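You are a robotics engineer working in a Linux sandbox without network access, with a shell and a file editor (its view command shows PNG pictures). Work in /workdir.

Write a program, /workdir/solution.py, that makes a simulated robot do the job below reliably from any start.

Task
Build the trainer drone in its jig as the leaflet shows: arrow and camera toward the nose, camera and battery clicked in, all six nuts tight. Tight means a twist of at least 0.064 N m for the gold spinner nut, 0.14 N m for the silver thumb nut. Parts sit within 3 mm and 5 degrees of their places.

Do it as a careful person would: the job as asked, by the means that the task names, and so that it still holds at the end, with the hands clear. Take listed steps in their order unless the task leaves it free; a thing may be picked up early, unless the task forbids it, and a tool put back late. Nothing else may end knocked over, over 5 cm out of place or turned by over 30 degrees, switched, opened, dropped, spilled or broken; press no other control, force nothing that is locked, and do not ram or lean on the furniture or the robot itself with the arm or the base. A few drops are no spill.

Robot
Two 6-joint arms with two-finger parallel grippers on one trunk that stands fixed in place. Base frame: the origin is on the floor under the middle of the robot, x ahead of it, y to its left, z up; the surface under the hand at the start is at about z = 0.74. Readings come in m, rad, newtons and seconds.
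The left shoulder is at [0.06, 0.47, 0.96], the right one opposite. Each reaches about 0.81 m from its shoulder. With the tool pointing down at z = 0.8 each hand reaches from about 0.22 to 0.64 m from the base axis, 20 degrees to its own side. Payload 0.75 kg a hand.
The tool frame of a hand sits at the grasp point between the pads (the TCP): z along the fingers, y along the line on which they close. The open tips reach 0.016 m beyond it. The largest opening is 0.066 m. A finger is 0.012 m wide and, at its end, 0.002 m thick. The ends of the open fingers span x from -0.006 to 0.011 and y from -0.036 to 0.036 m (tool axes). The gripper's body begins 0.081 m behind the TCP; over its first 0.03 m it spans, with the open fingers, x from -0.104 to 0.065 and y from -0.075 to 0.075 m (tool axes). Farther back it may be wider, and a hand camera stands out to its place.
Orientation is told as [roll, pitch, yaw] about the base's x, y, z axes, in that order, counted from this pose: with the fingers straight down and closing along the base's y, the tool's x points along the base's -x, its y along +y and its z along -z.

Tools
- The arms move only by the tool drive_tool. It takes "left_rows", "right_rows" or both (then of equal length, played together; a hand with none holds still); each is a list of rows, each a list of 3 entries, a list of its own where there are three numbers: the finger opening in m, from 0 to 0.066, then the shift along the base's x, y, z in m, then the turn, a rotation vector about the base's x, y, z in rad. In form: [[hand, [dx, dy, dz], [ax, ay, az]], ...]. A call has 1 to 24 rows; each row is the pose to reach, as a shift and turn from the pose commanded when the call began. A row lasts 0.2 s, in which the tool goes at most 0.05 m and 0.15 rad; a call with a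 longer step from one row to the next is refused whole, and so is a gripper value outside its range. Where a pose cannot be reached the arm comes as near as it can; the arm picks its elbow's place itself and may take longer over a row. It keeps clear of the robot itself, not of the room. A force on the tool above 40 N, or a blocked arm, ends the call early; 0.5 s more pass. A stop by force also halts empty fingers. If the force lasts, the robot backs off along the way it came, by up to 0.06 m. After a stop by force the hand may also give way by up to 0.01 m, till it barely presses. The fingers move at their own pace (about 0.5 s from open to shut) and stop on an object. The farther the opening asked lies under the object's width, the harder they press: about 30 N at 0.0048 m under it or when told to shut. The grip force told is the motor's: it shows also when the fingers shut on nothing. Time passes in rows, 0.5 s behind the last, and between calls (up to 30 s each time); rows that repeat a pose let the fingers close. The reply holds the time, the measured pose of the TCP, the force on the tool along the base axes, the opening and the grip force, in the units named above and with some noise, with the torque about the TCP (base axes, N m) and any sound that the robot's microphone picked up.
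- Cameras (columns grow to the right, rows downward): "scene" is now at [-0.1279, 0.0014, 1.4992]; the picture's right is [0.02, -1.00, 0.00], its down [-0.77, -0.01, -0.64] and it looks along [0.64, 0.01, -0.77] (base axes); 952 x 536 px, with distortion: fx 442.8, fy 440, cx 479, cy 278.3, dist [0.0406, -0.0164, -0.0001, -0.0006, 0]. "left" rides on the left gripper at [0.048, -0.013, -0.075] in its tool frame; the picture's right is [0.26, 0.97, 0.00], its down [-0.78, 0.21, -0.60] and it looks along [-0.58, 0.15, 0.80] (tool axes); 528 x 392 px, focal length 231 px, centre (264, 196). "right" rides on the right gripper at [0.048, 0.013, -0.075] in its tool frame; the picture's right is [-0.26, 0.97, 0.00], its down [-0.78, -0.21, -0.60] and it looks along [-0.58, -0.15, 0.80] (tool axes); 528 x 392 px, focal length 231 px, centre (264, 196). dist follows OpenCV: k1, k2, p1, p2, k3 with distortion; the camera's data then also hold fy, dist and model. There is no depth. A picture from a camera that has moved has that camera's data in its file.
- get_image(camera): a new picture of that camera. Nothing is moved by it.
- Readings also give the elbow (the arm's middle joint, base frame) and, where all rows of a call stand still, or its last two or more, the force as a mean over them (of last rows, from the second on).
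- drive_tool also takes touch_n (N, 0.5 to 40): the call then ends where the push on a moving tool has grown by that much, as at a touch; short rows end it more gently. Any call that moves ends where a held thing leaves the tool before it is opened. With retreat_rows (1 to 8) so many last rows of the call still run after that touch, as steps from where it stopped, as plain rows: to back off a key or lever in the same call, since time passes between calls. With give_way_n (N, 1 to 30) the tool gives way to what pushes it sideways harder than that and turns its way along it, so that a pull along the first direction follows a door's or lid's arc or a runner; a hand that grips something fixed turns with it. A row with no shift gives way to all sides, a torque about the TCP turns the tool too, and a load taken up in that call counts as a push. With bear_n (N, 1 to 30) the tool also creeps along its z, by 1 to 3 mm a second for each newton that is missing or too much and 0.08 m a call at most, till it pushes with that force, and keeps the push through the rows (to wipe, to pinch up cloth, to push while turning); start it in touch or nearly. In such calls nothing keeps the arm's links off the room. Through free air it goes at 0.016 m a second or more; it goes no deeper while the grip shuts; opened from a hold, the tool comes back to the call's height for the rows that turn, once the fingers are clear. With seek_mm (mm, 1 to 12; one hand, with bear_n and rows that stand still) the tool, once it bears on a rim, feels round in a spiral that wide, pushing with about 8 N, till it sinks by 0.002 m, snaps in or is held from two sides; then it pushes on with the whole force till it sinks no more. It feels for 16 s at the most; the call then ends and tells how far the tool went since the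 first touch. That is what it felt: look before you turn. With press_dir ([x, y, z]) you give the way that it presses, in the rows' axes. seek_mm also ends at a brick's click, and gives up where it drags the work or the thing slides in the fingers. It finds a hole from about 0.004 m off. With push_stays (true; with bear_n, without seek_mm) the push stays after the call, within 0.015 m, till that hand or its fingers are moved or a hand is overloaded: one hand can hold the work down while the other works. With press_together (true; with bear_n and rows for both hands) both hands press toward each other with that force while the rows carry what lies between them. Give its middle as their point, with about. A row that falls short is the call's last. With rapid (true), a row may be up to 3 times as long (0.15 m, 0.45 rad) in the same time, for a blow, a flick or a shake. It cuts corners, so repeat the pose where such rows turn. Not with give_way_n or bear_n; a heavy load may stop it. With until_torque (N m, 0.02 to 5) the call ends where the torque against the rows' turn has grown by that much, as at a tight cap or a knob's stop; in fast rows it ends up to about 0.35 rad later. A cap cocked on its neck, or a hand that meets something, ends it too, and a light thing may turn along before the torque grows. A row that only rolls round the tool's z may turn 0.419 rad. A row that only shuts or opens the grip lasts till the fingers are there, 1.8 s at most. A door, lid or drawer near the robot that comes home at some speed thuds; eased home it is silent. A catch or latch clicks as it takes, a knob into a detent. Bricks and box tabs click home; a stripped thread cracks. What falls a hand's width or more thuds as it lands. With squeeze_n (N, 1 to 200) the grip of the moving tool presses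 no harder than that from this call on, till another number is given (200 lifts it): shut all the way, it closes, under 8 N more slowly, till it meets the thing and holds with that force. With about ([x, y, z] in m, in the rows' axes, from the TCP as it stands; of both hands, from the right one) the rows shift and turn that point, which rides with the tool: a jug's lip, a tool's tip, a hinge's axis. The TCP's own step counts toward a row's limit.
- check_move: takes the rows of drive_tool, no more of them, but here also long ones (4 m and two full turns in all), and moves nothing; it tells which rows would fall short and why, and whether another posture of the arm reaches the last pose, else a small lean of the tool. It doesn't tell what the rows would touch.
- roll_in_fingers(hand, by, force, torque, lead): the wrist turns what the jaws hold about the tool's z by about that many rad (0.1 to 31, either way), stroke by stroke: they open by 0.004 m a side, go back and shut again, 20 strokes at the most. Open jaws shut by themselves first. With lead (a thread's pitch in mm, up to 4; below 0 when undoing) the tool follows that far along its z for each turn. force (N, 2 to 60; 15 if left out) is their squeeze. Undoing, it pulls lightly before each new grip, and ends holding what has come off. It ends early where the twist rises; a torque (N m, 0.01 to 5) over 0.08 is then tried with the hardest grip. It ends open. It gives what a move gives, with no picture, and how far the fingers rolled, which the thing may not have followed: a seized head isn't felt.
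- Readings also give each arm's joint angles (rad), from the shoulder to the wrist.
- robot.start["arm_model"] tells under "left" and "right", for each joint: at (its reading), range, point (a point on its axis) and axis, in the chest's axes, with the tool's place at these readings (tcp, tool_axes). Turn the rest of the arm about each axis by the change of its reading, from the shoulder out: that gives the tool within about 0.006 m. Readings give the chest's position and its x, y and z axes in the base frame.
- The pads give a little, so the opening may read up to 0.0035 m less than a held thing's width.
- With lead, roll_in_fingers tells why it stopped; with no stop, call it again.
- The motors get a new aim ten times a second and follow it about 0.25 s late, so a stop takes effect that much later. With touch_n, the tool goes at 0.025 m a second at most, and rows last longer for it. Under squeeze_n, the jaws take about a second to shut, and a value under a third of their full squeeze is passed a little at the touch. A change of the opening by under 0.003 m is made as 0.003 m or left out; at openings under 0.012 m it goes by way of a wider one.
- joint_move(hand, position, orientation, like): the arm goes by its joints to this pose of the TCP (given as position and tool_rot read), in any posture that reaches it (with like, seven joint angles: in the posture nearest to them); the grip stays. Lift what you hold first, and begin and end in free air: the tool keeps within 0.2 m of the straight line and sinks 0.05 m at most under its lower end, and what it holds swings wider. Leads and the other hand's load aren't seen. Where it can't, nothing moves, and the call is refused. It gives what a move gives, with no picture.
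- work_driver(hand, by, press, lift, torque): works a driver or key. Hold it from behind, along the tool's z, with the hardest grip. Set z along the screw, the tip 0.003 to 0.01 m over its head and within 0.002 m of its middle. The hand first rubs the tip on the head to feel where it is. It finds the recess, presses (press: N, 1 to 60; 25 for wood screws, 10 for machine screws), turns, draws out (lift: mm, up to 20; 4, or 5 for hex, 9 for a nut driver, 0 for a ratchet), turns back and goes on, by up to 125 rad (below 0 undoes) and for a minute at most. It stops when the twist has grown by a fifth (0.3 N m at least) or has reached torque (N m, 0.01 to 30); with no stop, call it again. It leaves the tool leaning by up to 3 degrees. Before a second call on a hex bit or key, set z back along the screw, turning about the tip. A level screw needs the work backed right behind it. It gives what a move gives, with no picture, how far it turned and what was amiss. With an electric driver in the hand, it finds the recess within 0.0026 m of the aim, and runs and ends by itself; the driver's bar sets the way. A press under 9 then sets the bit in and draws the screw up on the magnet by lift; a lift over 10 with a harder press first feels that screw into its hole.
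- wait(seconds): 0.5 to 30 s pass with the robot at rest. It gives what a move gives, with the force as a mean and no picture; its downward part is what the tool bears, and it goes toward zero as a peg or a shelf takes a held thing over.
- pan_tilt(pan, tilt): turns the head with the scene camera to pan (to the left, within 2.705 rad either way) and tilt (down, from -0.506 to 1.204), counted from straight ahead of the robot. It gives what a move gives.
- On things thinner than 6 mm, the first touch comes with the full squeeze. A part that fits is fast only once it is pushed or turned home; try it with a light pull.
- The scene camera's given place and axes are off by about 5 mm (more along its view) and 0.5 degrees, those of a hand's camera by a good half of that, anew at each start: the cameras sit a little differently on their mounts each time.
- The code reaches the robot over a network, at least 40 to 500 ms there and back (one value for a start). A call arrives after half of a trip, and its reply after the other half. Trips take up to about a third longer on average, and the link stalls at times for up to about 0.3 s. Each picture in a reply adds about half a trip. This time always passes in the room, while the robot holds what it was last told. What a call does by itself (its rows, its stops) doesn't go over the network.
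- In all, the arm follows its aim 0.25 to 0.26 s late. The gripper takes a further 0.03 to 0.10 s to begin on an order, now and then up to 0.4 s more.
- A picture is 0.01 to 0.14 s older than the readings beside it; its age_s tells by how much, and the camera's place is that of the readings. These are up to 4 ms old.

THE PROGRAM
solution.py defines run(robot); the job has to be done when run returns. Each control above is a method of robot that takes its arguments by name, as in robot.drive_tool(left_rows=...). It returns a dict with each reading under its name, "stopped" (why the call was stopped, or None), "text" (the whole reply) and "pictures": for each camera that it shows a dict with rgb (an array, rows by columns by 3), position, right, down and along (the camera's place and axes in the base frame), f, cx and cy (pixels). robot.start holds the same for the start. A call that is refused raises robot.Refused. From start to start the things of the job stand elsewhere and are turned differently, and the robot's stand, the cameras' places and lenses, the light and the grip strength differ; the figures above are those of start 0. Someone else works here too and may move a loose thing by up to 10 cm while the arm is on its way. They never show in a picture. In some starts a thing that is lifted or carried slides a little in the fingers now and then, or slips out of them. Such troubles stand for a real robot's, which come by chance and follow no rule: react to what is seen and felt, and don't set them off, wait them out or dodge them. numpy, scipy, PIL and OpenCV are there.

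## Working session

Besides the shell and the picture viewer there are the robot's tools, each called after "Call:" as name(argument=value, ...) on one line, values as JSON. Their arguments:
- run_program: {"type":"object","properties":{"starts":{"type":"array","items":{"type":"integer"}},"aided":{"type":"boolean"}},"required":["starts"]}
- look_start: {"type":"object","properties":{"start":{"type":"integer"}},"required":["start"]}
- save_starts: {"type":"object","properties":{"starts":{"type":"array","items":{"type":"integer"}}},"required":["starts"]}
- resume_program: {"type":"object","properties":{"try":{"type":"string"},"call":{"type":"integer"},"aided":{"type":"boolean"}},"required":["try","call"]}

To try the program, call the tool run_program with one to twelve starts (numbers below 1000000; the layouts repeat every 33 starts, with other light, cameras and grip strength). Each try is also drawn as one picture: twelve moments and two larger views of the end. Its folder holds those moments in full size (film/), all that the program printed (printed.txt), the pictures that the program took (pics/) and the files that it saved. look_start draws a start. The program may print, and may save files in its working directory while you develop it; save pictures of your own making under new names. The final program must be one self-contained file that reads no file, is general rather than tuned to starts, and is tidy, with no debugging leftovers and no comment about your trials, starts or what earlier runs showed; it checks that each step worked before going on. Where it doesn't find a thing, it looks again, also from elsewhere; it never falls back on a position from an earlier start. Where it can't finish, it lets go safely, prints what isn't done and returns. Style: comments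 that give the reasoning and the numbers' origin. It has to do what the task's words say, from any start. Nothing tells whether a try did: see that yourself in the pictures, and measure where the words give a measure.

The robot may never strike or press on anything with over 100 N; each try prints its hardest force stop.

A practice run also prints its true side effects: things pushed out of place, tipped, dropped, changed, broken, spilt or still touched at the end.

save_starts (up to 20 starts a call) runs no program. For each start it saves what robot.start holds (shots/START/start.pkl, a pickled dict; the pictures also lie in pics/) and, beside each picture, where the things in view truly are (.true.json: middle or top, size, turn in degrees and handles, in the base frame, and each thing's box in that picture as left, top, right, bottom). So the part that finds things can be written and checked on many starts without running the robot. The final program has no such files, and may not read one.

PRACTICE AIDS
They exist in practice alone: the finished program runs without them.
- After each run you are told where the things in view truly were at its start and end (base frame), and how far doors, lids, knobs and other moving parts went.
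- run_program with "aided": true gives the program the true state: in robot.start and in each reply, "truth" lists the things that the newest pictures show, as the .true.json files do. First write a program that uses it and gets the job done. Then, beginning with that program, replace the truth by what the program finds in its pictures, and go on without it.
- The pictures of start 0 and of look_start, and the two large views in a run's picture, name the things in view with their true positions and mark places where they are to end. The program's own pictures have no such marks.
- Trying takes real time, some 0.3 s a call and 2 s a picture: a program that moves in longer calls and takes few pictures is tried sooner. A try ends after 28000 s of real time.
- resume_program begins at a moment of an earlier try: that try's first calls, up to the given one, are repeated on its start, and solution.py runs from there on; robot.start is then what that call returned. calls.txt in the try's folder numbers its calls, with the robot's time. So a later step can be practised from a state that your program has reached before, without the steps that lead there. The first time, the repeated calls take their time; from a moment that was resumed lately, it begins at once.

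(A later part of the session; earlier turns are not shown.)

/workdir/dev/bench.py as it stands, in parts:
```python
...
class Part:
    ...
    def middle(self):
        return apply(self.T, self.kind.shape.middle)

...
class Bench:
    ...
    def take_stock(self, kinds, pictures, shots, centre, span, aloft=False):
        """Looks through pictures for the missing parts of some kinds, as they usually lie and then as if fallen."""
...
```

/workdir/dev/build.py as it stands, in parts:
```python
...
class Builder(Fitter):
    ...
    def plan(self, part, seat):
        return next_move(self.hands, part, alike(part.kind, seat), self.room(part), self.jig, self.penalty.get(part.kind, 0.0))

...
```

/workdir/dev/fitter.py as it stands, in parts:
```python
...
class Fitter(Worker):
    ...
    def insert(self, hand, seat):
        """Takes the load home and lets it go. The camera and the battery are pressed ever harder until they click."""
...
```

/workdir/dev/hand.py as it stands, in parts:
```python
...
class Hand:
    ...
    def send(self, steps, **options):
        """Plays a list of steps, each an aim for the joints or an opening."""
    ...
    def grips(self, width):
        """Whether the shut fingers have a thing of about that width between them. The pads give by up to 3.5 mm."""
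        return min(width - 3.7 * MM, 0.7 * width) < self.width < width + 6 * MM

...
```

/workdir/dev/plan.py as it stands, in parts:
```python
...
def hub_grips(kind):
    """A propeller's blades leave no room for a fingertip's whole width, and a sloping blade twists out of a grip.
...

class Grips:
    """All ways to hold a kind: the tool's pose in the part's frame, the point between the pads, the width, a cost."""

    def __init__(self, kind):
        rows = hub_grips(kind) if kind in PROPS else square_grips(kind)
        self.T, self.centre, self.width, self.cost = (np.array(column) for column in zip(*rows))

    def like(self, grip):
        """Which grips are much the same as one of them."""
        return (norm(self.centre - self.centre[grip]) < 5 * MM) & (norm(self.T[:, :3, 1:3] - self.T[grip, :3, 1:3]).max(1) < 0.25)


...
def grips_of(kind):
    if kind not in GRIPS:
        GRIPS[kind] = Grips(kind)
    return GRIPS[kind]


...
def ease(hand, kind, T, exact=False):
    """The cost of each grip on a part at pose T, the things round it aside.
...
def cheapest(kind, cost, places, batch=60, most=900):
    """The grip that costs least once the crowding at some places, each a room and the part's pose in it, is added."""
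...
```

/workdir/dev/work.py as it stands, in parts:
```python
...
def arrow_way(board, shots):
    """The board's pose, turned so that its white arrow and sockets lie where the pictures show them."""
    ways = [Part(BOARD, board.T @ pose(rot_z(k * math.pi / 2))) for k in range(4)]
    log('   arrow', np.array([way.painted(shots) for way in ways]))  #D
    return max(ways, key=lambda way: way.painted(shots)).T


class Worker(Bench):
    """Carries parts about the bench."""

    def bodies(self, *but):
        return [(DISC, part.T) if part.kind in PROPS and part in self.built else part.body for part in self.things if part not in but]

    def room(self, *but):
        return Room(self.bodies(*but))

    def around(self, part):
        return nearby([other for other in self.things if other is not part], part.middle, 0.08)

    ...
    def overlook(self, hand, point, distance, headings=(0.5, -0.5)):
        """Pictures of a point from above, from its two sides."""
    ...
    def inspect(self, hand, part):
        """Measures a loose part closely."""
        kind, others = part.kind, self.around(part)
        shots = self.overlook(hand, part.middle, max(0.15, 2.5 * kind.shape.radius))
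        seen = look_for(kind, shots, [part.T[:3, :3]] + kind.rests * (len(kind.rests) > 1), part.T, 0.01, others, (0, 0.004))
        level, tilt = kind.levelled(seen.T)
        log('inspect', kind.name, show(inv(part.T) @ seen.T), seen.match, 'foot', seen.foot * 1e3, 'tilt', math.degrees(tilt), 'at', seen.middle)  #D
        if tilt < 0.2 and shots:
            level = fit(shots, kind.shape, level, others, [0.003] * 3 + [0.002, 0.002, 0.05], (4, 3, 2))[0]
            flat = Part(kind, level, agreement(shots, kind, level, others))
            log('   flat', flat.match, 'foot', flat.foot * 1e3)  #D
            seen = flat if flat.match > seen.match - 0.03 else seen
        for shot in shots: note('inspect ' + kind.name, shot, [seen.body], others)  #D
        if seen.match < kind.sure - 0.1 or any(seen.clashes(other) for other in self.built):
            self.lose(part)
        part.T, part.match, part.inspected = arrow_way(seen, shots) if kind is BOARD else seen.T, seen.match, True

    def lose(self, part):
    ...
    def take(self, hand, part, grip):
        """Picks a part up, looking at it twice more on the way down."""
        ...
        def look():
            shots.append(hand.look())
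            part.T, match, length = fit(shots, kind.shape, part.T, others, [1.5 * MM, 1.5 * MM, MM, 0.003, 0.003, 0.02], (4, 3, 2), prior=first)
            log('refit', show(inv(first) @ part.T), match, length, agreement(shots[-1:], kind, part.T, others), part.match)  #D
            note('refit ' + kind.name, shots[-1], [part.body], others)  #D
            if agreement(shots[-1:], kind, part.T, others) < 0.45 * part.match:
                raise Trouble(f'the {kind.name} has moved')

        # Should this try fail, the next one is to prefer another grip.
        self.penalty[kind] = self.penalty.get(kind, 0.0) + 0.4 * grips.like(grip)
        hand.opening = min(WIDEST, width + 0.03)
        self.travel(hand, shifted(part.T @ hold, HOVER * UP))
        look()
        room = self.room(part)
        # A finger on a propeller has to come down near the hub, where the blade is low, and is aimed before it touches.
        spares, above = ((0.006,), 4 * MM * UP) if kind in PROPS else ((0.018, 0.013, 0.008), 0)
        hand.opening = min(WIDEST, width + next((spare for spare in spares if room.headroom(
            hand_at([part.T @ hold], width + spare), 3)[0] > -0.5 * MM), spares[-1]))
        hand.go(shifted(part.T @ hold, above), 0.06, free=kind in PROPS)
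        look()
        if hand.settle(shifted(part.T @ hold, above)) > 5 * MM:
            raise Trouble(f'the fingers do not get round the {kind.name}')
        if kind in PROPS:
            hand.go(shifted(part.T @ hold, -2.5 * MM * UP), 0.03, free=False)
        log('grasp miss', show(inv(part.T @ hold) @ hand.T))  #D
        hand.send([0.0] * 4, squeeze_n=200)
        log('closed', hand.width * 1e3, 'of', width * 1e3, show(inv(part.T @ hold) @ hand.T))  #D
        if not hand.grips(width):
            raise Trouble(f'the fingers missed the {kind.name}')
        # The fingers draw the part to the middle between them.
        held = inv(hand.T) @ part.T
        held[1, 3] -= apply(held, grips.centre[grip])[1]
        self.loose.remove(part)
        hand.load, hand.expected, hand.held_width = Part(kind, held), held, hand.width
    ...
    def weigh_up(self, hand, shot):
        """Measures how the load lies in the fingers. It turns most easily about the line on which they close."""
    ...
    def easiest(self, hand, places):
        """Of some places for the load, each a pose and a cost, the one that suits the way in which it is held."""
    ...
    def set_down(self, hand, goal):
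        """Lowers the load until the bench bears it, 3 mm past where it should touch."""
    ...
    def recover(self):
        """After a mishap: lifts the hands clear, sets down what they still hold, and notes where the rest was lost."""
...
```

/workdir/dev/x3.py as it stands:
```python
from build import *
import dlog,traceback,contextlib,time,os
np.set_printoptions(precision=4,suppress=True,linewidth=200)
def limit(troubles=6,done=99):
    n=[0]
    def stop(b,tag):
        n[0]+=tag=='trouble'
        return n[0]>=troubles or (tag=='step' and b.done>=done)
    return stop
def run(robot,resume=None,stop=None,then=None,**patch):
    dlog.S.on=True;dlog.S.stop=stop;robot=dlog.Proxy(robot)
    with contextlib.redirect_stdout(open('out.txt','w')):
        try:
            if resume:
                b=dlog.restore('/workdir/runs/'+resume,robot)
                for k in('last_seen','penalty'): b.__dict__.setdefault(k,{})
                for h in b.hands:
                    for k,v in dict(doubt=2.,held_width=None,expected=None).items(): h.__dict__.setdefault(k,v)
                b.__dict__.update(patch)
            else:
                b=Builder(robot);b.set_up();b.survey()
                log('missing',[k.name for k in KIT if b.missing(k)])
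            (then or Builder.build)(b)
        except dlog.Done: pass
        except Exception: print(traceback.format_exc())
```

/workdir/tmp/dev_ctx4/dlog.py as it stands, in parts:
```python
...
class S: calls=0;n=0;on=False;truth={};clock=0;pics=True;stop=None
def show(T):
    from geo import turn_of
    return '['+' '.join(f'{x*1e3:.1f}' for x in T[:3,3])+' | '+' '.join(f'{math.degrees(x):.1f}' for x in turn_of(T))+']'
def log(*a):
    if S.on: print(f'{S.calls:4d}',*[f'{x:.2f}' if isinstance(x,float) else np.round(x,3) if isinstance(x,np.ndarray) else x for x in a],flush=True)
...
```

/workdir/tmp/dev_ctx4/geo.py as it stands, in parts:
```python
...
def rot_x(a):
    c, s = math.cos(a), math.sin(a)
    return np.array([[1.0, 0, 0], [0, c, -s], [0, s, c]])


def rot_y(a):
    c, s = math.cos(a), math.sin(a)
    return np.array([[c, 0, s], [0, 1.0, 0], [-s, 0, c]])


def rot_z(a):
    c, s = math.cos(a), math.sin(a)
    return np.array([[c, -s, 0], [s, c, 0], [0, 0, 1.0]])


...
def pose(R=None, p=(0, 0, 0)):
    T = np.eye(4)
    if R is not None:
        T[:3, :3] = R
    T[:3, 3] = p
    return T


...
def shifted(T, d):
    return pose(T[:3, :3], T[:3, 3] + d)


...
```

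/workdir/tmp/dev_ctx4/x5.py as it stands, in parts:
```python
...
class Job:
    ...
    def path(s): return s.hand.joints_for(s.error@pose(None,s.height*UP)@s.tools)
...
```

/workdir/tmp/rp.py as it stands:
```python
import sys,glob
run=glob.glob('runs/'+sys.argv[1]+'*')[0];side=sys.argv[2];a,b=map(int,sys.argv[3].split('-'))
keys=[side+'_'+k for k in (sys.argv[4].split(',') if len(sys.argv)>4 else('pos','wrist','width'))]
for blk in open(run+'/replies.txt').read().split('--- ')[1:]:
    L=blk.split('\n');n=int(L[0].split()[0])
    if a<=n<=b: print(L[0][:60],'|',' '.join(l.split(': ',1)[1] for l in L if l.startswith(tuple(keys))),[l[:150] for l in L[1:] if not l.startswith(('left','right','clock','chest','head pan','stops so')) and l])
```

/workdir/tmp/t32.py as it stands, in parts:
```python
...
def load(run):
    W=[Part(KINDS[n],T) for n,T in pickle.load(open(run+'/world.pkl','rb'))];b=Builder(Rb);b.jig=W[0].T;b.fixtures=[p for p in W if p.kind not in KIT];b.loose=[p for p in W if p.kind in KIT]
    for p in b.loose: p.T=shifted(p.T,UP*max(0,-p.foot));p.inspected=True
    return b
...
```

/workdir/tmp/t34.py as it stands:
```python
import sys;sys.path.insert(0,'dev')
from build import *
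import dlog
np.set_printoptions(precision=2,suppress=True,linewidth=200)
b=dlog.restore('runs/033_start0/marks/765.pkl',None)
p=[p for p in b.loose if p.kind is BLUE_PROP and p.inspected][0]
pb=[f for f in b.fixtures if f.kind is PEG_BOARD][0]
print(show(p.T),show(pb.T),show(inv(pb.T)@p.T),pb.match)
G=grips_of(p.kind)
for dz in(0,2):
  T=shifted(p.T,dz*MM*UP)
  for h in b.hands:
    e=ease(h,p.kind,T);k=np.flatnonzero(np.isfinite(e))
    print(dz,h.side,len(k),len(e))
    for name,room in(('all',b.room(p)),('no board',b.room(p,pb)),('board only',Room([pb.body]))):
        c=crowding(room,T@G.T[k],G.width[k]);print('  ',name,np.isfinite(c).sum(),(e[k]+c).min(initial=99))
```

```bash
cd /workdir; sed -n 58,81p dev/x7.py | cut -c1-330; grep -h -E "TEST (blade|lean)" runs/0[23][0-9]*/out.txt | cut -c1-210 | head -30
```

```text
    def poses(s):
      l=math.radians(lean)
      for k in range(3):
        for f in (0,math.pi):
          R=rot_z(k*2*math.pi/3)@rot_x(math.radians(roll)*s)@rot_y(l)@DOWN@rot_z(f);z=-1.5+3*math.cos(l)+5*abs(math.sin(l));yield pose(R,rot_z(k*2*math.pi/3)@np.array([r,1.0*s,z])*MM-R@PAD)
    return f'leaned {r} {roll} {lean}',poses,.028
def props(b):
    global FRESH
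    sweep(b,[(leaned(46,0,0),200)]);sweep(b,[(leaned(46,0,35),200),(leaned(46,0,0),200),(leaned(46,0,-35),200),(leaned(46,0,35),200),(leaned(46,6,-45),200),(leaned(42,0,0),200),(leaned(52,0,0),200),(leaned(52,0,-35),200),(leaned(46,-8,0),200),(leaned(38,0,0),200)])
def leaned(r,roll,lean,deep=0):
    def poses(s):
      l=math.radians(lean)
      for k in range(3):
        for f in (0,math.pi):
          R=rot_z(k*2*math.pi/3)@rot_x(math.radians(roll)*s)@rot_y(l)@DOWN@rot_z(f);z=-deep+3*math.cos(l)+5*abs(math.sin(l));yield pose(R,rot_z(k*2*math.pi/3)@np.array([r,1.0*s,z])*MM-R@PAD)
    return f'leaned {r} {roll} {lean} {deep}',poses,.028
def props(b):
    sweep(b,[(leaned(29,15,0,4),200)]);sweep(b,[(leaned(45,12,35,4),200),(leaned(45,11,0),200),(leaned(45,11,35),200),(leaned(45,11,20),200),(leaned(45,11,45),200),(leaned(45,11,-35),200),(leaned(45,18,0,-1),200),(leaned(38,12,0),200),(leaned(38,12,30),200),(leaned(45,11,35),12)])
    sweep(b,[(leaned(45,11,0),200)]);sweep(b,[(leaned(29,15,35,4),200)])
def props(b):
    sweep(b,[(leaned(29,15,35,4),.015),(leaned(29,10,35,1.5),.015),(leaned(29,6,35,1.5),.015),(leaned(31,10,20,1.5),.015),(leaned(27,10,45,1.5),.015),(leaned(31,10,0,1.5),.015),(leaned(36,8,0,1.5),.0145),(leaned(36,8,10,1.5),.0145),(leaned(40,8,0,1.5),.014),(leaned(40,8,10,1.5),.014),(leaned(36,8,-30,1.5),.0145),(leaned(29,14,35
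def props(b):
    V=[(-35,.5,2.5,-5),(-35,.5,2,-5),(-35,2,2,-5),(-35,-1,1,-5),(-35,.5,2,-20),(-35,2,2,-20),(-35,-1,1,-20),(-35,.5,2,-30),(-35,-2,0,-30),(-35,.5,2,10),(-20,1,2,-20),(-20,2.5,2,-20),(-20,-.5,1.5,-20),(-42,.5,2,-15),(-10,2,2,-15)]
    sweep(b,[(hub(*v),.006) for v in V])
 891 TEST blade 49 5 5 sq 10 z 0 miss [-1.0 -0.8 -0.9  | w 28.3 z 4 yaw -128 tilt 0 | w 15.4 z 4 yaw -126 tilt 0 | w 15.4 z 31 yaw -126 tilt 0 | w 15.4 z 22 yaw -123 tilt 1
 915 TEST blade 49 5 5 sq 200 z 0 miss [-0.1 -1.3 -1.2  | w 27.7 z 4 yaw -123 tilt 0 | w 15.1 z 4 yaw -123 tilt 0 | w 15.1 z 31 yaw -123 tilt 0 | w 15.1 z 22 yaw -119 tilt 1
 939 TEST blade 40 8 5 sq 10 z 0 miss [-0.6 -0.9 -1.8  | w 28.0 z 4 yaw -119 tilt 0 | w 17.9 z 4 yaw -115 tilt 0 | w 17.9 z 30 yaw -115 tilt 0 | w 17.9 z 24 yaw -109 tilt 1
 963 TEST blade 40 8 5 sq 200 z 0 miss [-0.5 -0.2 -2.0  | w 28.3 z 4 yaw -110 tilt 0 | w 17.4 z 4 yaw -109 tilt 1 | w 17.4 z 32 yaw -109 tilt 1 | w 17.4 z 21 yaw -108 tilt 1
 984 TEST blade 29 12 5 sq 10 z 0 miss [-1.5 -2.3 -3.1  | w 28.0 z 4 yaw -108 tilt 0 | w 17.6 z 7 yaw -109 tilt 8 | w 0.0 z 4 yaw -105 tilt 0
1005 TEST blade 29 12 5 sq 200 z 0 miss [-0.4 -1.3 -3.1  | w 29.7 z 4 yaw -107 tilt 0 | w 0.0  | w 0.0 
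 658 TEST leaned 46 0 0 sq 200 z 20 miss [1.7 -1.5 -2.2  | w 27.7 z 24 yaw 0 tilt 0 | w 0.0 z 46 yaw 17 tilt 75 | w 0.0 z 76 yaw 13 tilt 79
 679 TEST leaned 46 0 35 sq 200 z 20 miss [-0.1 0.3 -0.8  | w 28.0 z 24 yaw 0 tilt 0 | w 0.0  | w 0.0 
 701 TEST leaned 46 0 0 sq 200 z 0 miss [-0.9 0.0 -5.3  | w 27.7 z 4 yaw 9 tilt 0 | w 0.0 z 3 yaw 4 tilt 8 | w 0.0 z 4 yaw 3 tilt 0
 725 TEST leaned 46 0 -35 sq 200 z 0 miss [0.0 1.4 -0.8  | w 28.0 z 4 yaw 4 tilt 0 | w 15.4 z 4 yaw 2 tilt 0 | w 15.4 z 32 yaw 2 tilt 0 | w 15.4 z 24 yaw -2 tilt 1
 747 TEST leaned 46 0 35 sq 200 z 0 miss [0.1 -0.0 -0.5  | w 28.0 z 4 yaw -3 tilt 0 | w 0.0 z 3 yaw -2 tilt 8 | w 0.0 z 4 yaw -3 tilt 0
 771 TEST leaned 46 6 -45 sq 200 z 0 miss [-1.5 0.4 -2.0  | w 27.2 z 4 yaw -3 tilt 0 | w 17.6 z 4 yaw 0 tilt 1 | w 17.9 z 32 yaw 0 tilt 1 | w 17.6 z 23 yaw -2 tilt 1
 796 TEST leaned 42 0 0 sq 200 z 0 miss [-0.1 0.1 0.0  | w 27.7 z 4 yaw -2 tilt 0 | w 17.4 z 4 yaw -2 tilt 0 | w 17.4 z 34 yaw -1 tilt 0 | w 17.4 z 23 yaw -5 tilt 0
 820 TEST leaned 52 0 0 sq 200 z 0 miss [-0.2 0.2 0.1  | w 28.0 z 4 yaw -4 tilt 0 | w 13.7 z 4 yaw -7 tilt 1 | w 13.7 z 34 yaw -7 tilt 1 | w 13.7 z 23 yaw -8 tilt 2
 844 TEST leaned 52 0 -35 sq 200 z 0 miss [-0.3 -0.1 0.5  | w 27.7 z 4 yaw -8 tilt 0 | w 13.4 z 3 yaw -11 tilt 5 | w 13.4 z 30 yaw -12 tilt 6 | w 13.2 z 22 yaw -10 tilt 6
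 866 TEST leaned 46 -8 0 sq 200 z 0 miss [-0.8 -0.0 -1.8  | w 27.7 z 4 yaw -10 tilt 0 | w 9.2 z 8 yaw -12 tilt 21 | w 0.3 z 46 yaw -7 tilt 73
 887 TEST leaned 38 0 0 sq 200 z 0 miss [-1.3 -1.3 -0.6  | w 28.0 z 4 yaw 24 tilt 0 | w 13.4 z 9 yaw 23 tilt 23 | w 0.3 z 45 yaw 23 tilt 79
 660 TEST leaned 29 15 0 4 sq 200 z 20 miss [0.3 0.4 -1.1  | w 27.7 z 24 yaw 0 tilt 0 | w 19.6 z 24 yaw 7 tilt 3 | w 19.6 z 51 yaw 7 tilt 3 | w 19.6 z 21 yaw -57 tilt 3
 683 TEST leaned 45 12 35 4 sq 200 z 20 miss [-0.3 -0.2 -0.3  | w 27.7 z 24 yaw 0 tilt 0 | w 0.0 z 22 yaw -10 tilt 7 | w 0.0 z 24 yaw -10 tilt 0
 707 TEST leaned 45 11 0 0 sq 200 z 20 miss [-0.1 1.0 -0.8  | w 28.0 z 24 yaw -15 tilt 0 | w 17.6 z 24 yaw -13 tilt 1 | w 17.6 z 52 yaw -13 tilt 1 | w 17.6 z 22 yaw 20 tilt 1
 728 TEST leaned 45 11 35 0 sq 200 z 0 miss [-0.3 -0.2 -1.1  | w 26.9 z 4 yaw 20 tilt 0 | w 0.0 z 6 yaw 17 tilt 6 | w 0.0 z 4 yaw 16 tilt 0
 750 TEST leaned 45 11 20 0 sq 200 z 0 miss [0.2 -0.0 -1.3  | w 27.7 z 4 yaw 13 tilt 0 | w 0.0 z 6 yaw 10 tilt 6 | w 0.0 z 4 yaw 9 tilt 0
 772 TEST leaned 45 11 45 0 sq 200 z 0 miss [-1.1 1.2 -1.9  | w 27.4 z 4 yaw 9 tilt 0 | w 0.0 z 6 yaw 11 tilt 7 | w 0.0 z 4 yaw 10 tilt 0
 796 TEST leaned 45 11 -35 0 sq 200 z 0 miss [-0.7 0.2 -1.7  | w 27.7 z 4 yaw 8 tilt 0 | w 15.7 z 4 yaw 9 tilt 2 | w 15.7 z 32 yaw 9 tilt 2 | w 15.7 z 24 yaw 13 tilt 2
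 818 TEST leaned 45 18 0 -1 sq 200 z 0 miss [0.2 1.9 -2.6  | w 27.4 z 4 yaw 13 tilt 0 | w 0.0 z 4 yaw 11 tilt 3 | w 0.0 z 4 yaw 11 tilt 0
 842 TEST leaned 38 12 0 0 sq 200 z 0 miss [0.2 0.1 -1.6  | w 27.4 z 4 yaw 11 tilt 0 | w 17.9 z 3 yaw 9 tilt 6 | w 17.9 z 30 yaw 9 tilt 6 | w 17.9 z 22 yaw 10 tilt 6
 863 TEST leaned 38 12 30 0 sq 200 z 0 miss [1.4 -0.0 -0.2  | w 28.0 z 4 yaw 10 tilt 0 | w 0.0 z 3 yaw 4 tilt 4 | w 0.0 z 4 yaw 4 tilt 0
 884 TEST leaned 45 11 35 0 sq 12 z 0 miss [-0.2 -0.4 -0.8  | w 28.0 z 4 yaw -1 tilt 0 | w 0.0 z 3 yaw -2 tilt 8 | w 0.0 z 4 yaw -2 tilt 0
 906 TEST leaned 45 11 0 0 sq 200 z 6 miss [0.9 -0.2 -0.7  | w 28.3 z 10 yaw 6 tilt 0 | w 10.9 z 14 yaw 2 tilt 32 | w 0.3 z 47 yaw -48 tilt 92
 931 TEST leaned 29 15 35 4 sq 200 z 20 miss [-1.9 1.2 0.3  | w 28.0 z 24 yaw 0 tilt 0 | w 18.8 z 24 yaw -1 tilt 1 | w 18.8 z 51 yaw -1 tilt 1 | w 18.8 z 21 yaw 0 tilt 2
```

```bash
cd /workdir; python - <<'E'
p='dev/plan.py';s=open(p).read()
s=s.replace('''class Grips:
''','''def blade_grips(kind):
    """Where the hub is shut in, a blade is pinched edge to edge, far out where it slopes least, to move it clear."""
    s, rows = 1 if kind is BLUE_PROP else -1, []
    for blade in np.radians((0, 120, 240)):
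        for lean in np.radians(np.arange(0, 45, 4)):
            for facing in (0, math.pi):
                R = rot_z(blade) @ rot_x(0.1 * s) @ rot_y(-lean) @ DOWN @ rot_z(facing)
                pad = rot_z(blade) @ (46, s, 2.5 + 3 * math.cos(lean) + 5 * math.sin(lean)) * MM
                rows.append((pose(R, pad - R @ PAD), rot_z(blade) @ (46, s, 4.5) * MM, 16.5 * MM, ROUGH + 1))
    return rows


class Grips:
''')
s=s.replace("rows = hub_grips(kind) if kind in PROPS","rows = hub_grips(kind) + blade_grips(kind) if kind in PROPS")
open(p,'w').write(s)
p='dev/work.py';s=open(p).read()
s=s.replace('''        spares, above = ((0.006,), 4 * MM * UP) if kind in PROPS else ((0.018, 0.013, 0.008), 0)
''','''        spares = (0.006,) if kind in PROPS and grips.cost[grip] < ROUGH else (0.018, 0.013, 0.008)
        above = 4 * MM * UP * (kind in PROPS)
''')
s=s.replace('''        part.T, part.match, part.inspected = arrow_way(seen, shots) if kind is BOARD else seen.T, seen.match, True
''','''        seen.T = shifted(seen.T, max(0, -seen.foot) * UP)
        part.T, part.match, part.inspected = arrow_way(seen, shots) if kind is BOARD else seen.T, seen.match, True
''')
open(p,'w').write(s)
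E
python tmp/t34.py
cat > solution.py <<'E'
import sys;sys.path.insert(0,'/workdir/dev')
import x3
def run(robot): x3.run(robot,'024_start0/marks/639.pkl',stop=x3.limit(5,16),done=11)
E
```

```text
[556.2 204.6 744.1 | 0.2 0.1 124.8] [501.8 262.9 738.3 | -0.4 1.1 89.4] [-57.7 -54.9 5.3 | -0.5 -0.9 35.5] 0.6865803265319378
0 left 160 234
   all 50 1.5495436889112553
   no board 139 0.09996334398382803
   board only 52 1.5495436889112553
0 right 0 234
   all 0 99.0
   no board 0 99.0
   board only 0 99.0
2 left 161 234
   all 49 1.5495436889112553
   no board 143 0.09996334398382803
   board only 51 1.5495436889112553
2 right 0 234
   all 0 99.0
   no board 0 99.0
   board only 0 99.0
```

Call:
resume_program(try="024_start0", call=639, aided=true)

```text
start 0: the program ran to its end; ended at 2561 s after 389 calls; force stops 0; side effects: tq prop rear left on the floor; picture: runs/035_start0/film.png
truly, at the start (base frame, m): bottom plate middle [0.665, -0.165, 0.767], turned -176.0 degrees; red motor arm middle [0.364, -0.246, 0.76], turned -1.0 degrees; red motor arm middle [0.363, -0.144, 0.76], turned 82.0 degrees; grey motor arm middle [0.422, -0.346, 0.76], turned 76.0 degrees; grey motor arm middle [0.367, -0.516, 0.76], turned 72.0 degrees; clamp plate middle [0.533, -0.26, 0.765], turned -58.0 degrees; autopilot board middle [0.345, -0.029, 0.748], turned -146.0 degrees; battery plate middle [0.642, -0.459, 0.751], turned -84.0 degrees; white propeller middle [0.454, 0.327, 0.764], turned 0.0 degrees; blue propeller middle [0.586, 0.329, 0.764], turned 0.0 degrees; white propeller middle [0.454, 0.191, 0.764], turned 0.0 degrees; blue propeller middle [0.573, 0.205, 0.75], turned 6.0 degrees; yellow camera middle [0.354, 0.054, 0.751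], turned 157.0 degrees; silver thumb nut middle [0.408, 0.092, 0.746], turned 147.0 degrees; silver thumb nut middle [0.523, 0.429, 0.746], turned -35.0 degrees; trainer battery middle [0.323, -0.381, 0.756], turned 45.0 degrees
truly, at the end (base frame, m): bottom plate middle [0.493, -0.05, 0.791], turned -90.0 degrees; red motor arm middle [0.454, -0.104, 0.788], turned -133.0 degrees; red motor arm middle [0.454, 0.003, 0.788], turned 134.0 degrees; grey motor arm middle [0.559, 0.001, 0.788], turned 43.0 degrees; grey motor arm middle [0.559, -0.102, 0.788], turned -43.0 degrees; clamp plate middle [0.505, -0.05, 0.787], turned -90.0 degrees; autopilot board middle [0.506, -0.05, 0.783], turned -90.0 degrees; battery plate middle [0.505, -0.051, 0.808], turned -90.0 degrees; white propeller middle [0.414, 0.052, 0.796], turned 118.0 degrees; blue propeller middle [0.604, 0.023, 0.796], turned -61.0 degrees; white propeller middle [0.586, -0.124, 0.796], turned 129.0 degrees; yellow camera middle [0.427, -0.05, 0.781], turned -90.0 degrees; silver thumb nut middle [0.558, -0.05, 0.813], turned -130.0 degrees; silver thumb nut middle [0.454, -0.05, 0.812], turned -9.0 degrees; trainer battery middle [0.505, -0.051, 0.822], turned -90.0 degrees; gold spinner nut middle [0.356, 0.126, 0.747], turned 30.0 degrees
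```

```bash
cd /workdir; cut -c1-170 runs/035*/out.txt | grep -v -E "settle|slid|grasp miss" | sed -n '/MARK engaged/,$p' | head -150
```

```text
 673 MARK engaged clock 1853 cpu 6
 674 bear 12 [495.34  -49.162 836.253] [ 0.4  1.8 15.5]
 675 SOUND heard: snap
 675 bear 16 [495.264 -49.401 835.345] [ 1.2  4.2 20.8]
 676 bear 1 [494.822 -49.656 835.677] [-6.8 -5.7  7.1]
 682 PLACED battery [-0.2 -0.6 1.0 | 0.1 -0.0 0.1] 0.58 free [0.2 -0.6 1.8 | 0.6 -1.0 -0.3] 0.63
 682 MARK step clock 1876 cpu 6
 691 inspect blue propeller [1.1 -2.0 0.1 | 0.9 1.2 -0.2] 0.72 foot 4.28 tilt 0.55 at [0.556 0.205 0.748]
 691    flat 0.71 foot 4.26
 691 move blue propeller left 4.32 False [300.0 0.0 740.0 | 0.0 0.0 0.0] hold [-23.866  39.337   4.5  ] lean 9.98
 693 refit [-1.3 0.4 1.8 | 0.1 0.1 0.0] 0.69 562.02 0.70 0.71
 695 refit [-1.3 0.3 1.5 | 0.1 0.1 -0.0] 0.67 1099.74 0.65 0.71
 699 closed 0.00 of 16.50 [-2.7 0.5 1.1 | -0.1 -0.7 0.2]
 699 TROUBLE the fingers missed the blue propeller
 699 MARK trouble clock 1913 cpu 9
 706 inspect blue propeller [4.5 0.5 -1.4 | 0.5 -0.3 114.6] 0.70 foot 4.32 tilt 0.71 at [0.559 0.206 0.748]
 706    flat 0.69 foot 4.37
 706 move blue propeller left 4.32 False [300.0 0.0 740.0 | 0.0 0.0 0.0] hold [46.   1.   4.5] lean 7.15
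 708 refit [1.3 0.8 2.1 | 0.1 -0.1 -0.0] 0.68 533.29 0.68 0.69
 710 refit [1.1 0.9 1.5 | 0.0 -0.1 0.1] 0.65 1026.45 0.65 0.69
 713 closed 15.70 of 16.50 [-0.3 0.3 2.6 | -0.1 -0.1 0.1]
 715 in hand [-0.9 0.1 0.7 | -0.0 0.1 1.7] 0.72 15.70
 715 MARK held clock 1943 cpu 14
 718 in hand [-0.1 0.0 -0.1 | 0.1 0.0 -0.2] 0.63 15.70
 719 set down [-0.4 0.8 -1.4 | 0.0 0.0 -0.1]
 726 inspect blue propeller [0.9 -0.2 -0.0 | -0.7 0.7 1.5] 0.81 foot -0.11 tilt 0.98 at [ 0.301 -0.     0.743]
 726    flat 0.81 foot -0.15
 726 move blue propeller left 1.22 True [592.4 35.9 790.2 | -1.7 -0.2 43.1] hold [0. 0. 5.] lean 36.10
 729 refit [-0.9 -0.1 1.3 | -0.1 0.0 -0.0] 0.79 616.05 0.78 0.81
 731 refit [-1.2 -0.2 1.2 | -0.1 0.0 -0.1] 0.77 1223.78 0.78 0.81
 734 closed 11.50 of 12.60 [-0.2 -0.2 0.7 | 0.1 0.1 0.2]
 736 in hand [-0.4 -0.4 -0.4 | 0.4 -0.3 -0.7] 0.71 11.20
 736 MARK held clock 1993 cpu 17
 737 STOP drive_tool stopped in row 4 (left hand): the held thing left the tool; the commanded pose is now the measured one
 737 SOUND heard: thud
 737 TROUBLE the left hand was stopped: stopped in row 4 (left hand): the held thing left the tool; the commanded pose is now the measured one
 737 MARK trouble clock 1996 cpu 17
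 828 search blue propeller 1 -> 1 [(array([0.568, 0.33 , 0.762]), np.float64(0.82))]
 828 TROUBLE the blue propeller is nowhere to be seen
 828 MARK trouble clock 2159 cpu 29
 835 inspect blue propeller [0.5 0.1 -1.2 | 1.9 0.3 0.6] 0.70 foot 17.52 tilt 0.80 at [0.569 0.33  0.761]
 835    flat 0.70 foot 17.54
 835 move blue propeller left 1.34 True [592.4 35.9 790.2 | -0.7 -1.7 -76.8] hold [0. 0. 5.] lean 35.80
 838 refit [-0.4 -1.6 2.4 | -0.0 0.1 -0.1] 0.68 625.33 0.68 0.70
 840 refit [-0.2 -1.9 1.6 | 0.0 0.1 -0.2] 0.68 1251.47 0.70 0.70
 844 closed 10.60 of 12.60 [0.2 1.0 1.6 | -0.3 0.2 0.1]
 846 in hand [-0.3 0.2 -0.4 | 0.1 -0.1 -2.2] 0.17 10.60
 846 MARK held clock 2198 cpu 31
 850 in hand [-0.0 -0.1 0.0 | -0.0 -0.1 -0.7] 0.75 10.60
 850 sight [-1.4 0.0 -0.4 | 0.6 0.0 0.4] 0.48 3181.86 host [0.1 1.0 0.0 | 0.0 0.0 -0.4] 0.65 86.88
 852 in hand [-0.0 -0.1 0.0 | 0.0 -0.0 -0.8] 0.75 10.60
 852 sight [-0.7 0.2 -0.4 | 0.7 0.3 0.3] 0.51 3260.45 host [0.0 1.3 0.0 | 0.0 0.0 -0.5] 0.73 121.86
 853 peck 0 [0. 0.] [-0.7  0.4  6.3]
 854 in hand [-0.1 -0.2 -0.1 | -0.0 0.1 -0.9] 0.73 10.60
 854 sight [-1.1 0.2 -0.0 | 0.7 0.2 0.2] 0.46 3335.80 host [0.2 1.4 0.0 | 0.0 0.0 -0.6] 0.71 161.13
 854 seen [-0.6  0.7  5.9]
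 854 MARK engaged clock 2217 cpu 32
 855 down [1.5 0.1 -0.2 | 0.1 -0.4 0.0]
 861 PLACED blue propeller [0.9 0.6 0.4 | -0.1 -0.1 0.5] 0.67 free [1.0 0.5 0.7 | -0.8 -1.0 0.0] 0.70
 861 MARK step clock 2233 cpu 33
 867 inspect white propeller [-0.5 0.7 2.2 | 2.5 2.9 -0.7] 0.80 foot 19.22 tilt 0.72 at [0.437 0.194 0.763]
 867    flat 0.80 foot 19.30
 867 move white propeller left 1.70 False [300.0 0.0 740.0 | 0.0 0.0 0.0] hold [0. 0. 5.] lean 15.85
 869 refit [-0.8 0.6 2.6 | -0.0 -0.0 -0.1] 0.78 536.69 0.78 0.80
 871 refit [-0.8 0.9 1.6 | 0.0 -0.0 -0.1] 0.76 961.23 0.74 0.80
 875 closed 10.60 of 12.60 [0.1 -0.1 2.8 | 0.1 0.2 -0.1]
 877 in hand [-0.5 0.5 0.2 | -0.3 0.1 4.0] 0.32 10.60
 877 MARK held clock 2264 cpu 37
 880 in hand [0.0 0.1 -0.1 | -0.0 0.0 0.3] 0.73 10.60
 881 set down [1.4 -2.0 0.7 | -0.5 -0.2 -0.1]
 890 inspect white propeller [2.7 1.5 -0.1 | 0.0 -0.1 -1.9] 0.82 foot -0.15 tilt 0.14 at [0.303 0.002 0.743]
 890    flat 0.82 foot -0.16
 890 move white propeller right 0.77 True [588.2 -137.6 790.1 | 1.3 1.6 -105.8] hold [0. 0. 5.] lean 20.00
 892 refit [-0.0 -0.6 1.9 | -0.1 0.0 0.1] 0.84 622.01 0.84 0.82
 894 refit [-0.2 -0.6 1.1 | -0.1 0.2 0.1] 0.81 1314.15 0.80 0.82
 898 closed 10.60 of 12.60 [-0.0 0.7 3.0 | -0.0 -0.0 0.1]
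 900 in hand [-0.4 1.3 1.2 | 0.2 -0.5 2.4] 0.41 10.60
 900 MARK held clock 2319 cpu 39
 904 in hand [-0.1 0.1 0.1 | -0.1 -0.1 0.4] 0.60 10.60
 904 sight [0.4 -0.7 -1.0 | 0.5 -0.1 0.1] 0.42 2175.51 host [-0.0 0.4 -0.0 | 0.0 0.0 0.2] 0.57 152.70
 906 in hand [-0.1 0.0 0.2 | 0.0 0.2 0.1] 0.62 10.60
 906 sight [0.3 -0.3 -0.9 | 0.4 -0.1 0.1] 0.45 2002.82 host [0.2 0.3 0.0 | 0.0 0.0 0.1] 0.56 125.30
 907 peck 0 [0. 0.] [ 0.1 -0.3  6.9]
 908 in hand [-0.1 0.0 -0.1 | -0.1 0.2 0.4] 0.59 10.60
 908 sight [0.4 -0.8 -0.7 | 0.5 -0.2 0.1] 0.49 1793.10 host [0.0 0.2 -0.0 | -0.0 0.0 0.1] 0.65 80.27
 908 seen [0.3 0.1 7.2]
 908 MARK engaged clock 2339 cpu 40
 909 down [-3.4 2.4 3.1 | 0.3 0.6 0.1]
 915 PLACED white propeller [1.3 1.5 0.5 | -0.0 -0.0 1.4] 0.40 free [2.4 2.3 2.1 | 0.6 -0.2 -0.1] 0.69
 915 MARK step clock 2354 cpu 41
 923 inspect white propeller [-0.4 0.1 -1.7 | 0.2 -3.8 0.1] 0.79 foot 17.76 tilt 1.54 at [0.437 0.33  0.761]
 923    flat 0.80 foot 18.02
 923 move white propeller left 1.32 True [417.6 41.6 790.1 | 0.2 -0.8 -121.6] hold [0. 0. 5.] lean 20.41
 925 refit [-0.6 0.8 2.8 | 0.0 0.0 -0.0] 0.79 582.33 0.79 0.80
 927 refit [-0.6 0.8 2.1 | 0.0 0.1 -0.0] 0.78 1041.58 0.79 0.80
 930 closed 10.60 of 12.60 [-1.0 -0.1 2.2 | 0.2 -0.1 -0.2]
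 932 in hand [-1.5 0.1 -0.3 | -0.0 0.1 1.1] 0.14 10.60
 932 MARK held clock 2391 cpu 45
 935 in hand [-0.1 0.0 0.1 | 0.0 0.1 0.2] 0.73 10.60
 935 sight [-1.2 -1.5 0.7 | -0.4 0.4 0.3] 0.49 3653.37 host [-0.1 0.1 -0.1 | -0.0 -0.0 -0.0] 0.49 736.82
 937 in hand [-0.0 -0.0 -0.0 | 0.0 0.0 0.1] 0.74 10.60
 937 sight [-1.1 -2.6 1.5 | 0.5 0.5 0.4] 0.50 3189.86 host [0.1 0.1 -0.1 | -0.0 -0.0 -0.1] 0.48 743.23
 938 peck 0 [0. 0.] [0.1 0.3 7.4]
 939 in hand [0.1 0.0 0.1 | 0.0 -0.1 0.0] 0.73 10.60
 939 sight [-1.8 -2.8 1.2 | 0.6 0.1 0.4] 0.52 2692.31 host [-0.0 0.1 -0.1 | -0.0 -0.0 -0.1] 0.49 820.75
 939 seen [0.5 0.5 7.5]
 939 MARK engaged clock 2404 cpu 46
 940 down [-0.4 0.4 0.1 | 0.2 -0.2 0.0]
 946 PLACED white propeller [-0.0 0.1 0.4 | 0.1 0.0 -0.0] 0.75 free [-0.0 0.1 0.7 | 0.5 0.2 0.0] 0.76
 946 MARK step clock 2418 cpu 47
1028 search blue propeller 1 -> 1 []
1028 TROUBLE the blue propeller is nowhere to be seen
1028 MARK trouble clock 2560 cpu 61
```

```bash
cd /workdir; python tmp/rp.py 035 left 729-740 pos,tool_rot,width,grip; sed -n '735,739p' runs/035*/calls.txt | cut -c1-700; head -3 runs/035*/calls.txt | cut -c1-200; python tmp/nv.py 035 3 1.2 731-745
```

```text
730 drive_tool {} | [0.3133, 0.0053, 0.7714] [0.005, 0.67, 1.401] 0.0185 0.0 []
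732 drive_tool {} | [0.3135, 0.0063, 0.7695] [0.002, 0.669, 1.409] 0.0185 0.1 []
733 drive_tool {} | [0.3127, 0.0058, 0.7649] [0.003, 0.674, 1.407] 0.0185 0.2 []
734 drive_tool {'squeeze_n': 200} | [0.3131, 0.0057, 0.7647] [0.001, 0.671, 1.403] 0.0115 30.3 []
735 drive_tool {} | [0.3122, 0.0057, 0.8167] [0.005, 0.676, 1.402] 0.0112 30.0 []
737 drive_tool {} | [0.3106, 0.0068, 0.8742] [0.012, 0.678, 1.407] 0.0 23.9 ['heard: thud', 'stopped in row 4 (left hand): the held thing left the tool; the commanded pose is now the measured one']
738 drive_tool {} | [0.3107, 0.0071, 0.874] [0.009, 0.675, 1.403] 0.012 0.0 []
739 drive_tool {} | [0.3086, 0.0087, 0.9213] [0.023, 0.668, 1.407] 0.012 0.0 []
740 drive_tool {} | [0.3088, 0.0085, 0.9219] [0.021, 0.669, 1.407] 0.012 0.0 []
735 1992.8 s drive_tool
736 1993.0 s get_image
737 1996.4 s drive_tool
738 1997.9 s drive_tool
739 2000.8 s drive_tool
1 1.9 s joint_move
2 3.7 s joint_move
3 4.9 s pan_tilt
2
```

View /workdir/tmp/m.png

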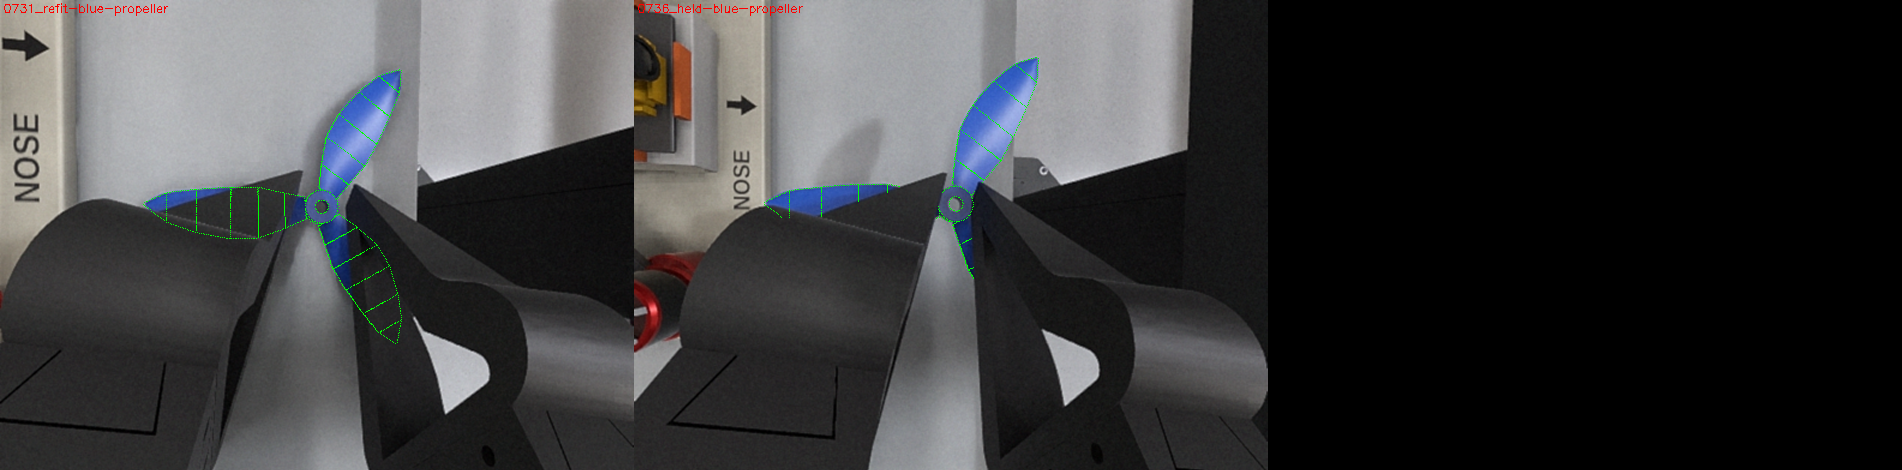

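```bash
cd /workdir; python - <<'E'
p='dev/work.py';s=open(p).read()
s=s.replace("hand.go(shifted(part.T @ hold, -2.5 * MM * UP), 0.03, free=False)","hand.go(shifted(part.T @ hold, -self.DEEP * MM * UP), 0.03, free=False)")
s=s.replace("hand.send([0.0] * 4, squeeze_n=200)","hand.send([0.0] * 6, squeeze_n=self.SQUEEZE)")
s=s.replace('''    """Carries parts about the bench."""
''','''    """Carries parts about the bench."""
    DEEP, SQUEEZE = 2.5, 200
''')
open(p,'w').write(s)
E
cat > dev/x8.py <<'E'
from build import *
import dlog
def props(b):
    hand=b.hands[0];dlog.S.pics=False
    V=[(l,d,s) for l in (36,44,28,20) for d,s in((1.5,200),(4.5,200),(1.5,12),(4.5,12))]*2
    part=None;spots=[(.40,.52),(.55,.55),(.33,.33)]
    for lean,deep,sq in V:
        b.DEEP,b.SQUEEZE=deep,sq
        try:
            if part is None or part not in b.loose:
                P=sorted([p for p in b.loose if p.kind in PROPS and p.foot>.012],key=lambda p:-p.middle[1])
                if not P or not spots: break
                part=P[0];spot=spots.pop(0)
            kind=part.kind;b.inspect(hand,part);G=grips_of(kind)
            L=np.degrees(np.arccos(-G.T[:,2,2]));c=ease(hand,kind,part.T,True)+100*(abs(L-lean)>2)
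            cost,g=cheapest(kind,c,[(b.room(part),part.T)]);foot=part.foot
            b.take(hand,part,g);out=[f'w {hand.width*1e3:.1f}'];T0=hand.load.T
            for k in range(2):
                hand.go(shifted(hand.T,.03*UP),.15);hand.go(shifted(hand.T,-.03*UP),.15);hand.take(b.robot.wait(seconds=3));b.weigh_up(hand,hand.look())
                out.append(f'w {hand.width*1e3:.1f} {show(inv(T0)@hand.load.T)} {hand.load.match:.2f}')
            log('TEST',round(L[g]),deep,sq,f'foot {foot*1e3:.0f} cam',round(G.T[g][2,0],1),'grip',show(inv(inv(G.T[g]))@T0),*out)
            b.set_down(hand,b.easiest(hand,[(pose(rot_z(a),(*spot,TABLE)),0) for a in np.arange(0,6.28,.1)]));part=b.loose[-1]
        except Trouble as t:
            log('TEST',lean,deep,sq,'TROUBLE',t);b.recover()
            if part not in b.loose:
                point=np.array([*spot,TABLE]);shots=b.overlook(hand,point,.28,(.6,-.6));n=len(b.loose);b.take_stock([kind],shots,shots,point[:2],.2)
                part=b.loose[-1] if len(b.loose)>n else None;log('TEST found',part and part.middle-point)
E
cat > solution.py <<'E'
import sys;sys.path.insert(0,'/workdir/dev')
import x3,x8
def run(robot): x3.run(robot,'024_start0/marks/639.pkl',then=x8.props,done=11)
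E
```

```text
(no output)
```

Call:
resume_program(try="024_start0", call=639)

```text
start 0: the program ran to its end; ended at 3522 s after 851 calls; force stops 0; side effects: none; picture: runs/036_start0/film.png
truly, at the start (base frame, m): bottom plate middle [0.665, -0.165, 0.767], turned -176.0 degrees; red motor arm middle [0.364, -0.246, 0.76], turned -1.0 degrees; red motor arm middle [0.363, -0.144, 0.76], turned 82.0 degrees; grey motor arm middle [0.422, -0.346, 0.76], turned 76.0 degrees; grey motor arm middle [0.367, -0.516, 0.76], turned 72.0 degrees; clamp plate middle [0.533, -0.26, 0.765], turned -58.0 degrees; autopilot board middle [0.345, -0.029, 0.748], turned -146.0 degrees; battery plate middle [0.642, -0.459, 0.751], turned -84.0 degrees; white propeller middle [0.454, 0.327, 0.764], turned 0.0 degrees; blue propeller middle [0.586, 0.329, 0.764], turned 0.0 degrees; white propeller middle [0.454, 0.191, 0.764], turned 0.0 degrees; blue propeller middle [0.573, 0.205, 0.75], turned 6.0 degrees; yellow camera middle [0.354, 0.054, 0.751], turned 157.0 degrees; silver thumb nut middle [0.408, 0.092, 0.746], turned 147.0 degrees; silver thumb nut middle [0.523, 0.429, 0.746], turned -35.0 degrees; trainer battery middle [0.323, -0.381, 0.756], turned 45.0 degrees
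truly, at the end (base frame, m): bottom plate middle [0.493, -0.05, 0.791], turned -90.0 degrees; red motor arm middle [0.454, -0.103, 0.788], turned -134.0 degrees; red motor arm middle [0.454, 0.004, 0.788], turned 134.0 degrees; grey motor arm middle [0.559, 0.001, 0.788], turned 43.0 degrees; grey motor arm middle [0.558, -0.102, 0.788], turned -44.0 degrees; clamp plate middle [0.505, -0.05, 0.787], turned -90.0 degrees; battery plate middle [0.505, -0.051, 0.808], turned -90.0 degrees; white propeller middle [0.389, 0.52, 0.744], turned 178.0 degrees; blue propeller middle [0.586, 0.329, 0.764], turned 0.0 degrees; white propeller middle [0.454, 0.191, 0.764], turned 0.0 degrees; blue propeller middle [0.573, 0.205, 0.75], turned 6.0 degrees; yellow camera middle [0.427, -0.049, 0.781], turned -90.0 degrees; silver thumb nut middle [0.557, -0.05, 0.813], turned -130.0 degrees; silver thumb nut middle [0.453, -0.05, 0.812], turned -10.0 degrees; trainer battery middle [0.323, -0.381, 0.756], turned 45.0 degrees; gold spinner nut middle [0.356, 0.126, 0.747], turned 30.0 degrees
```

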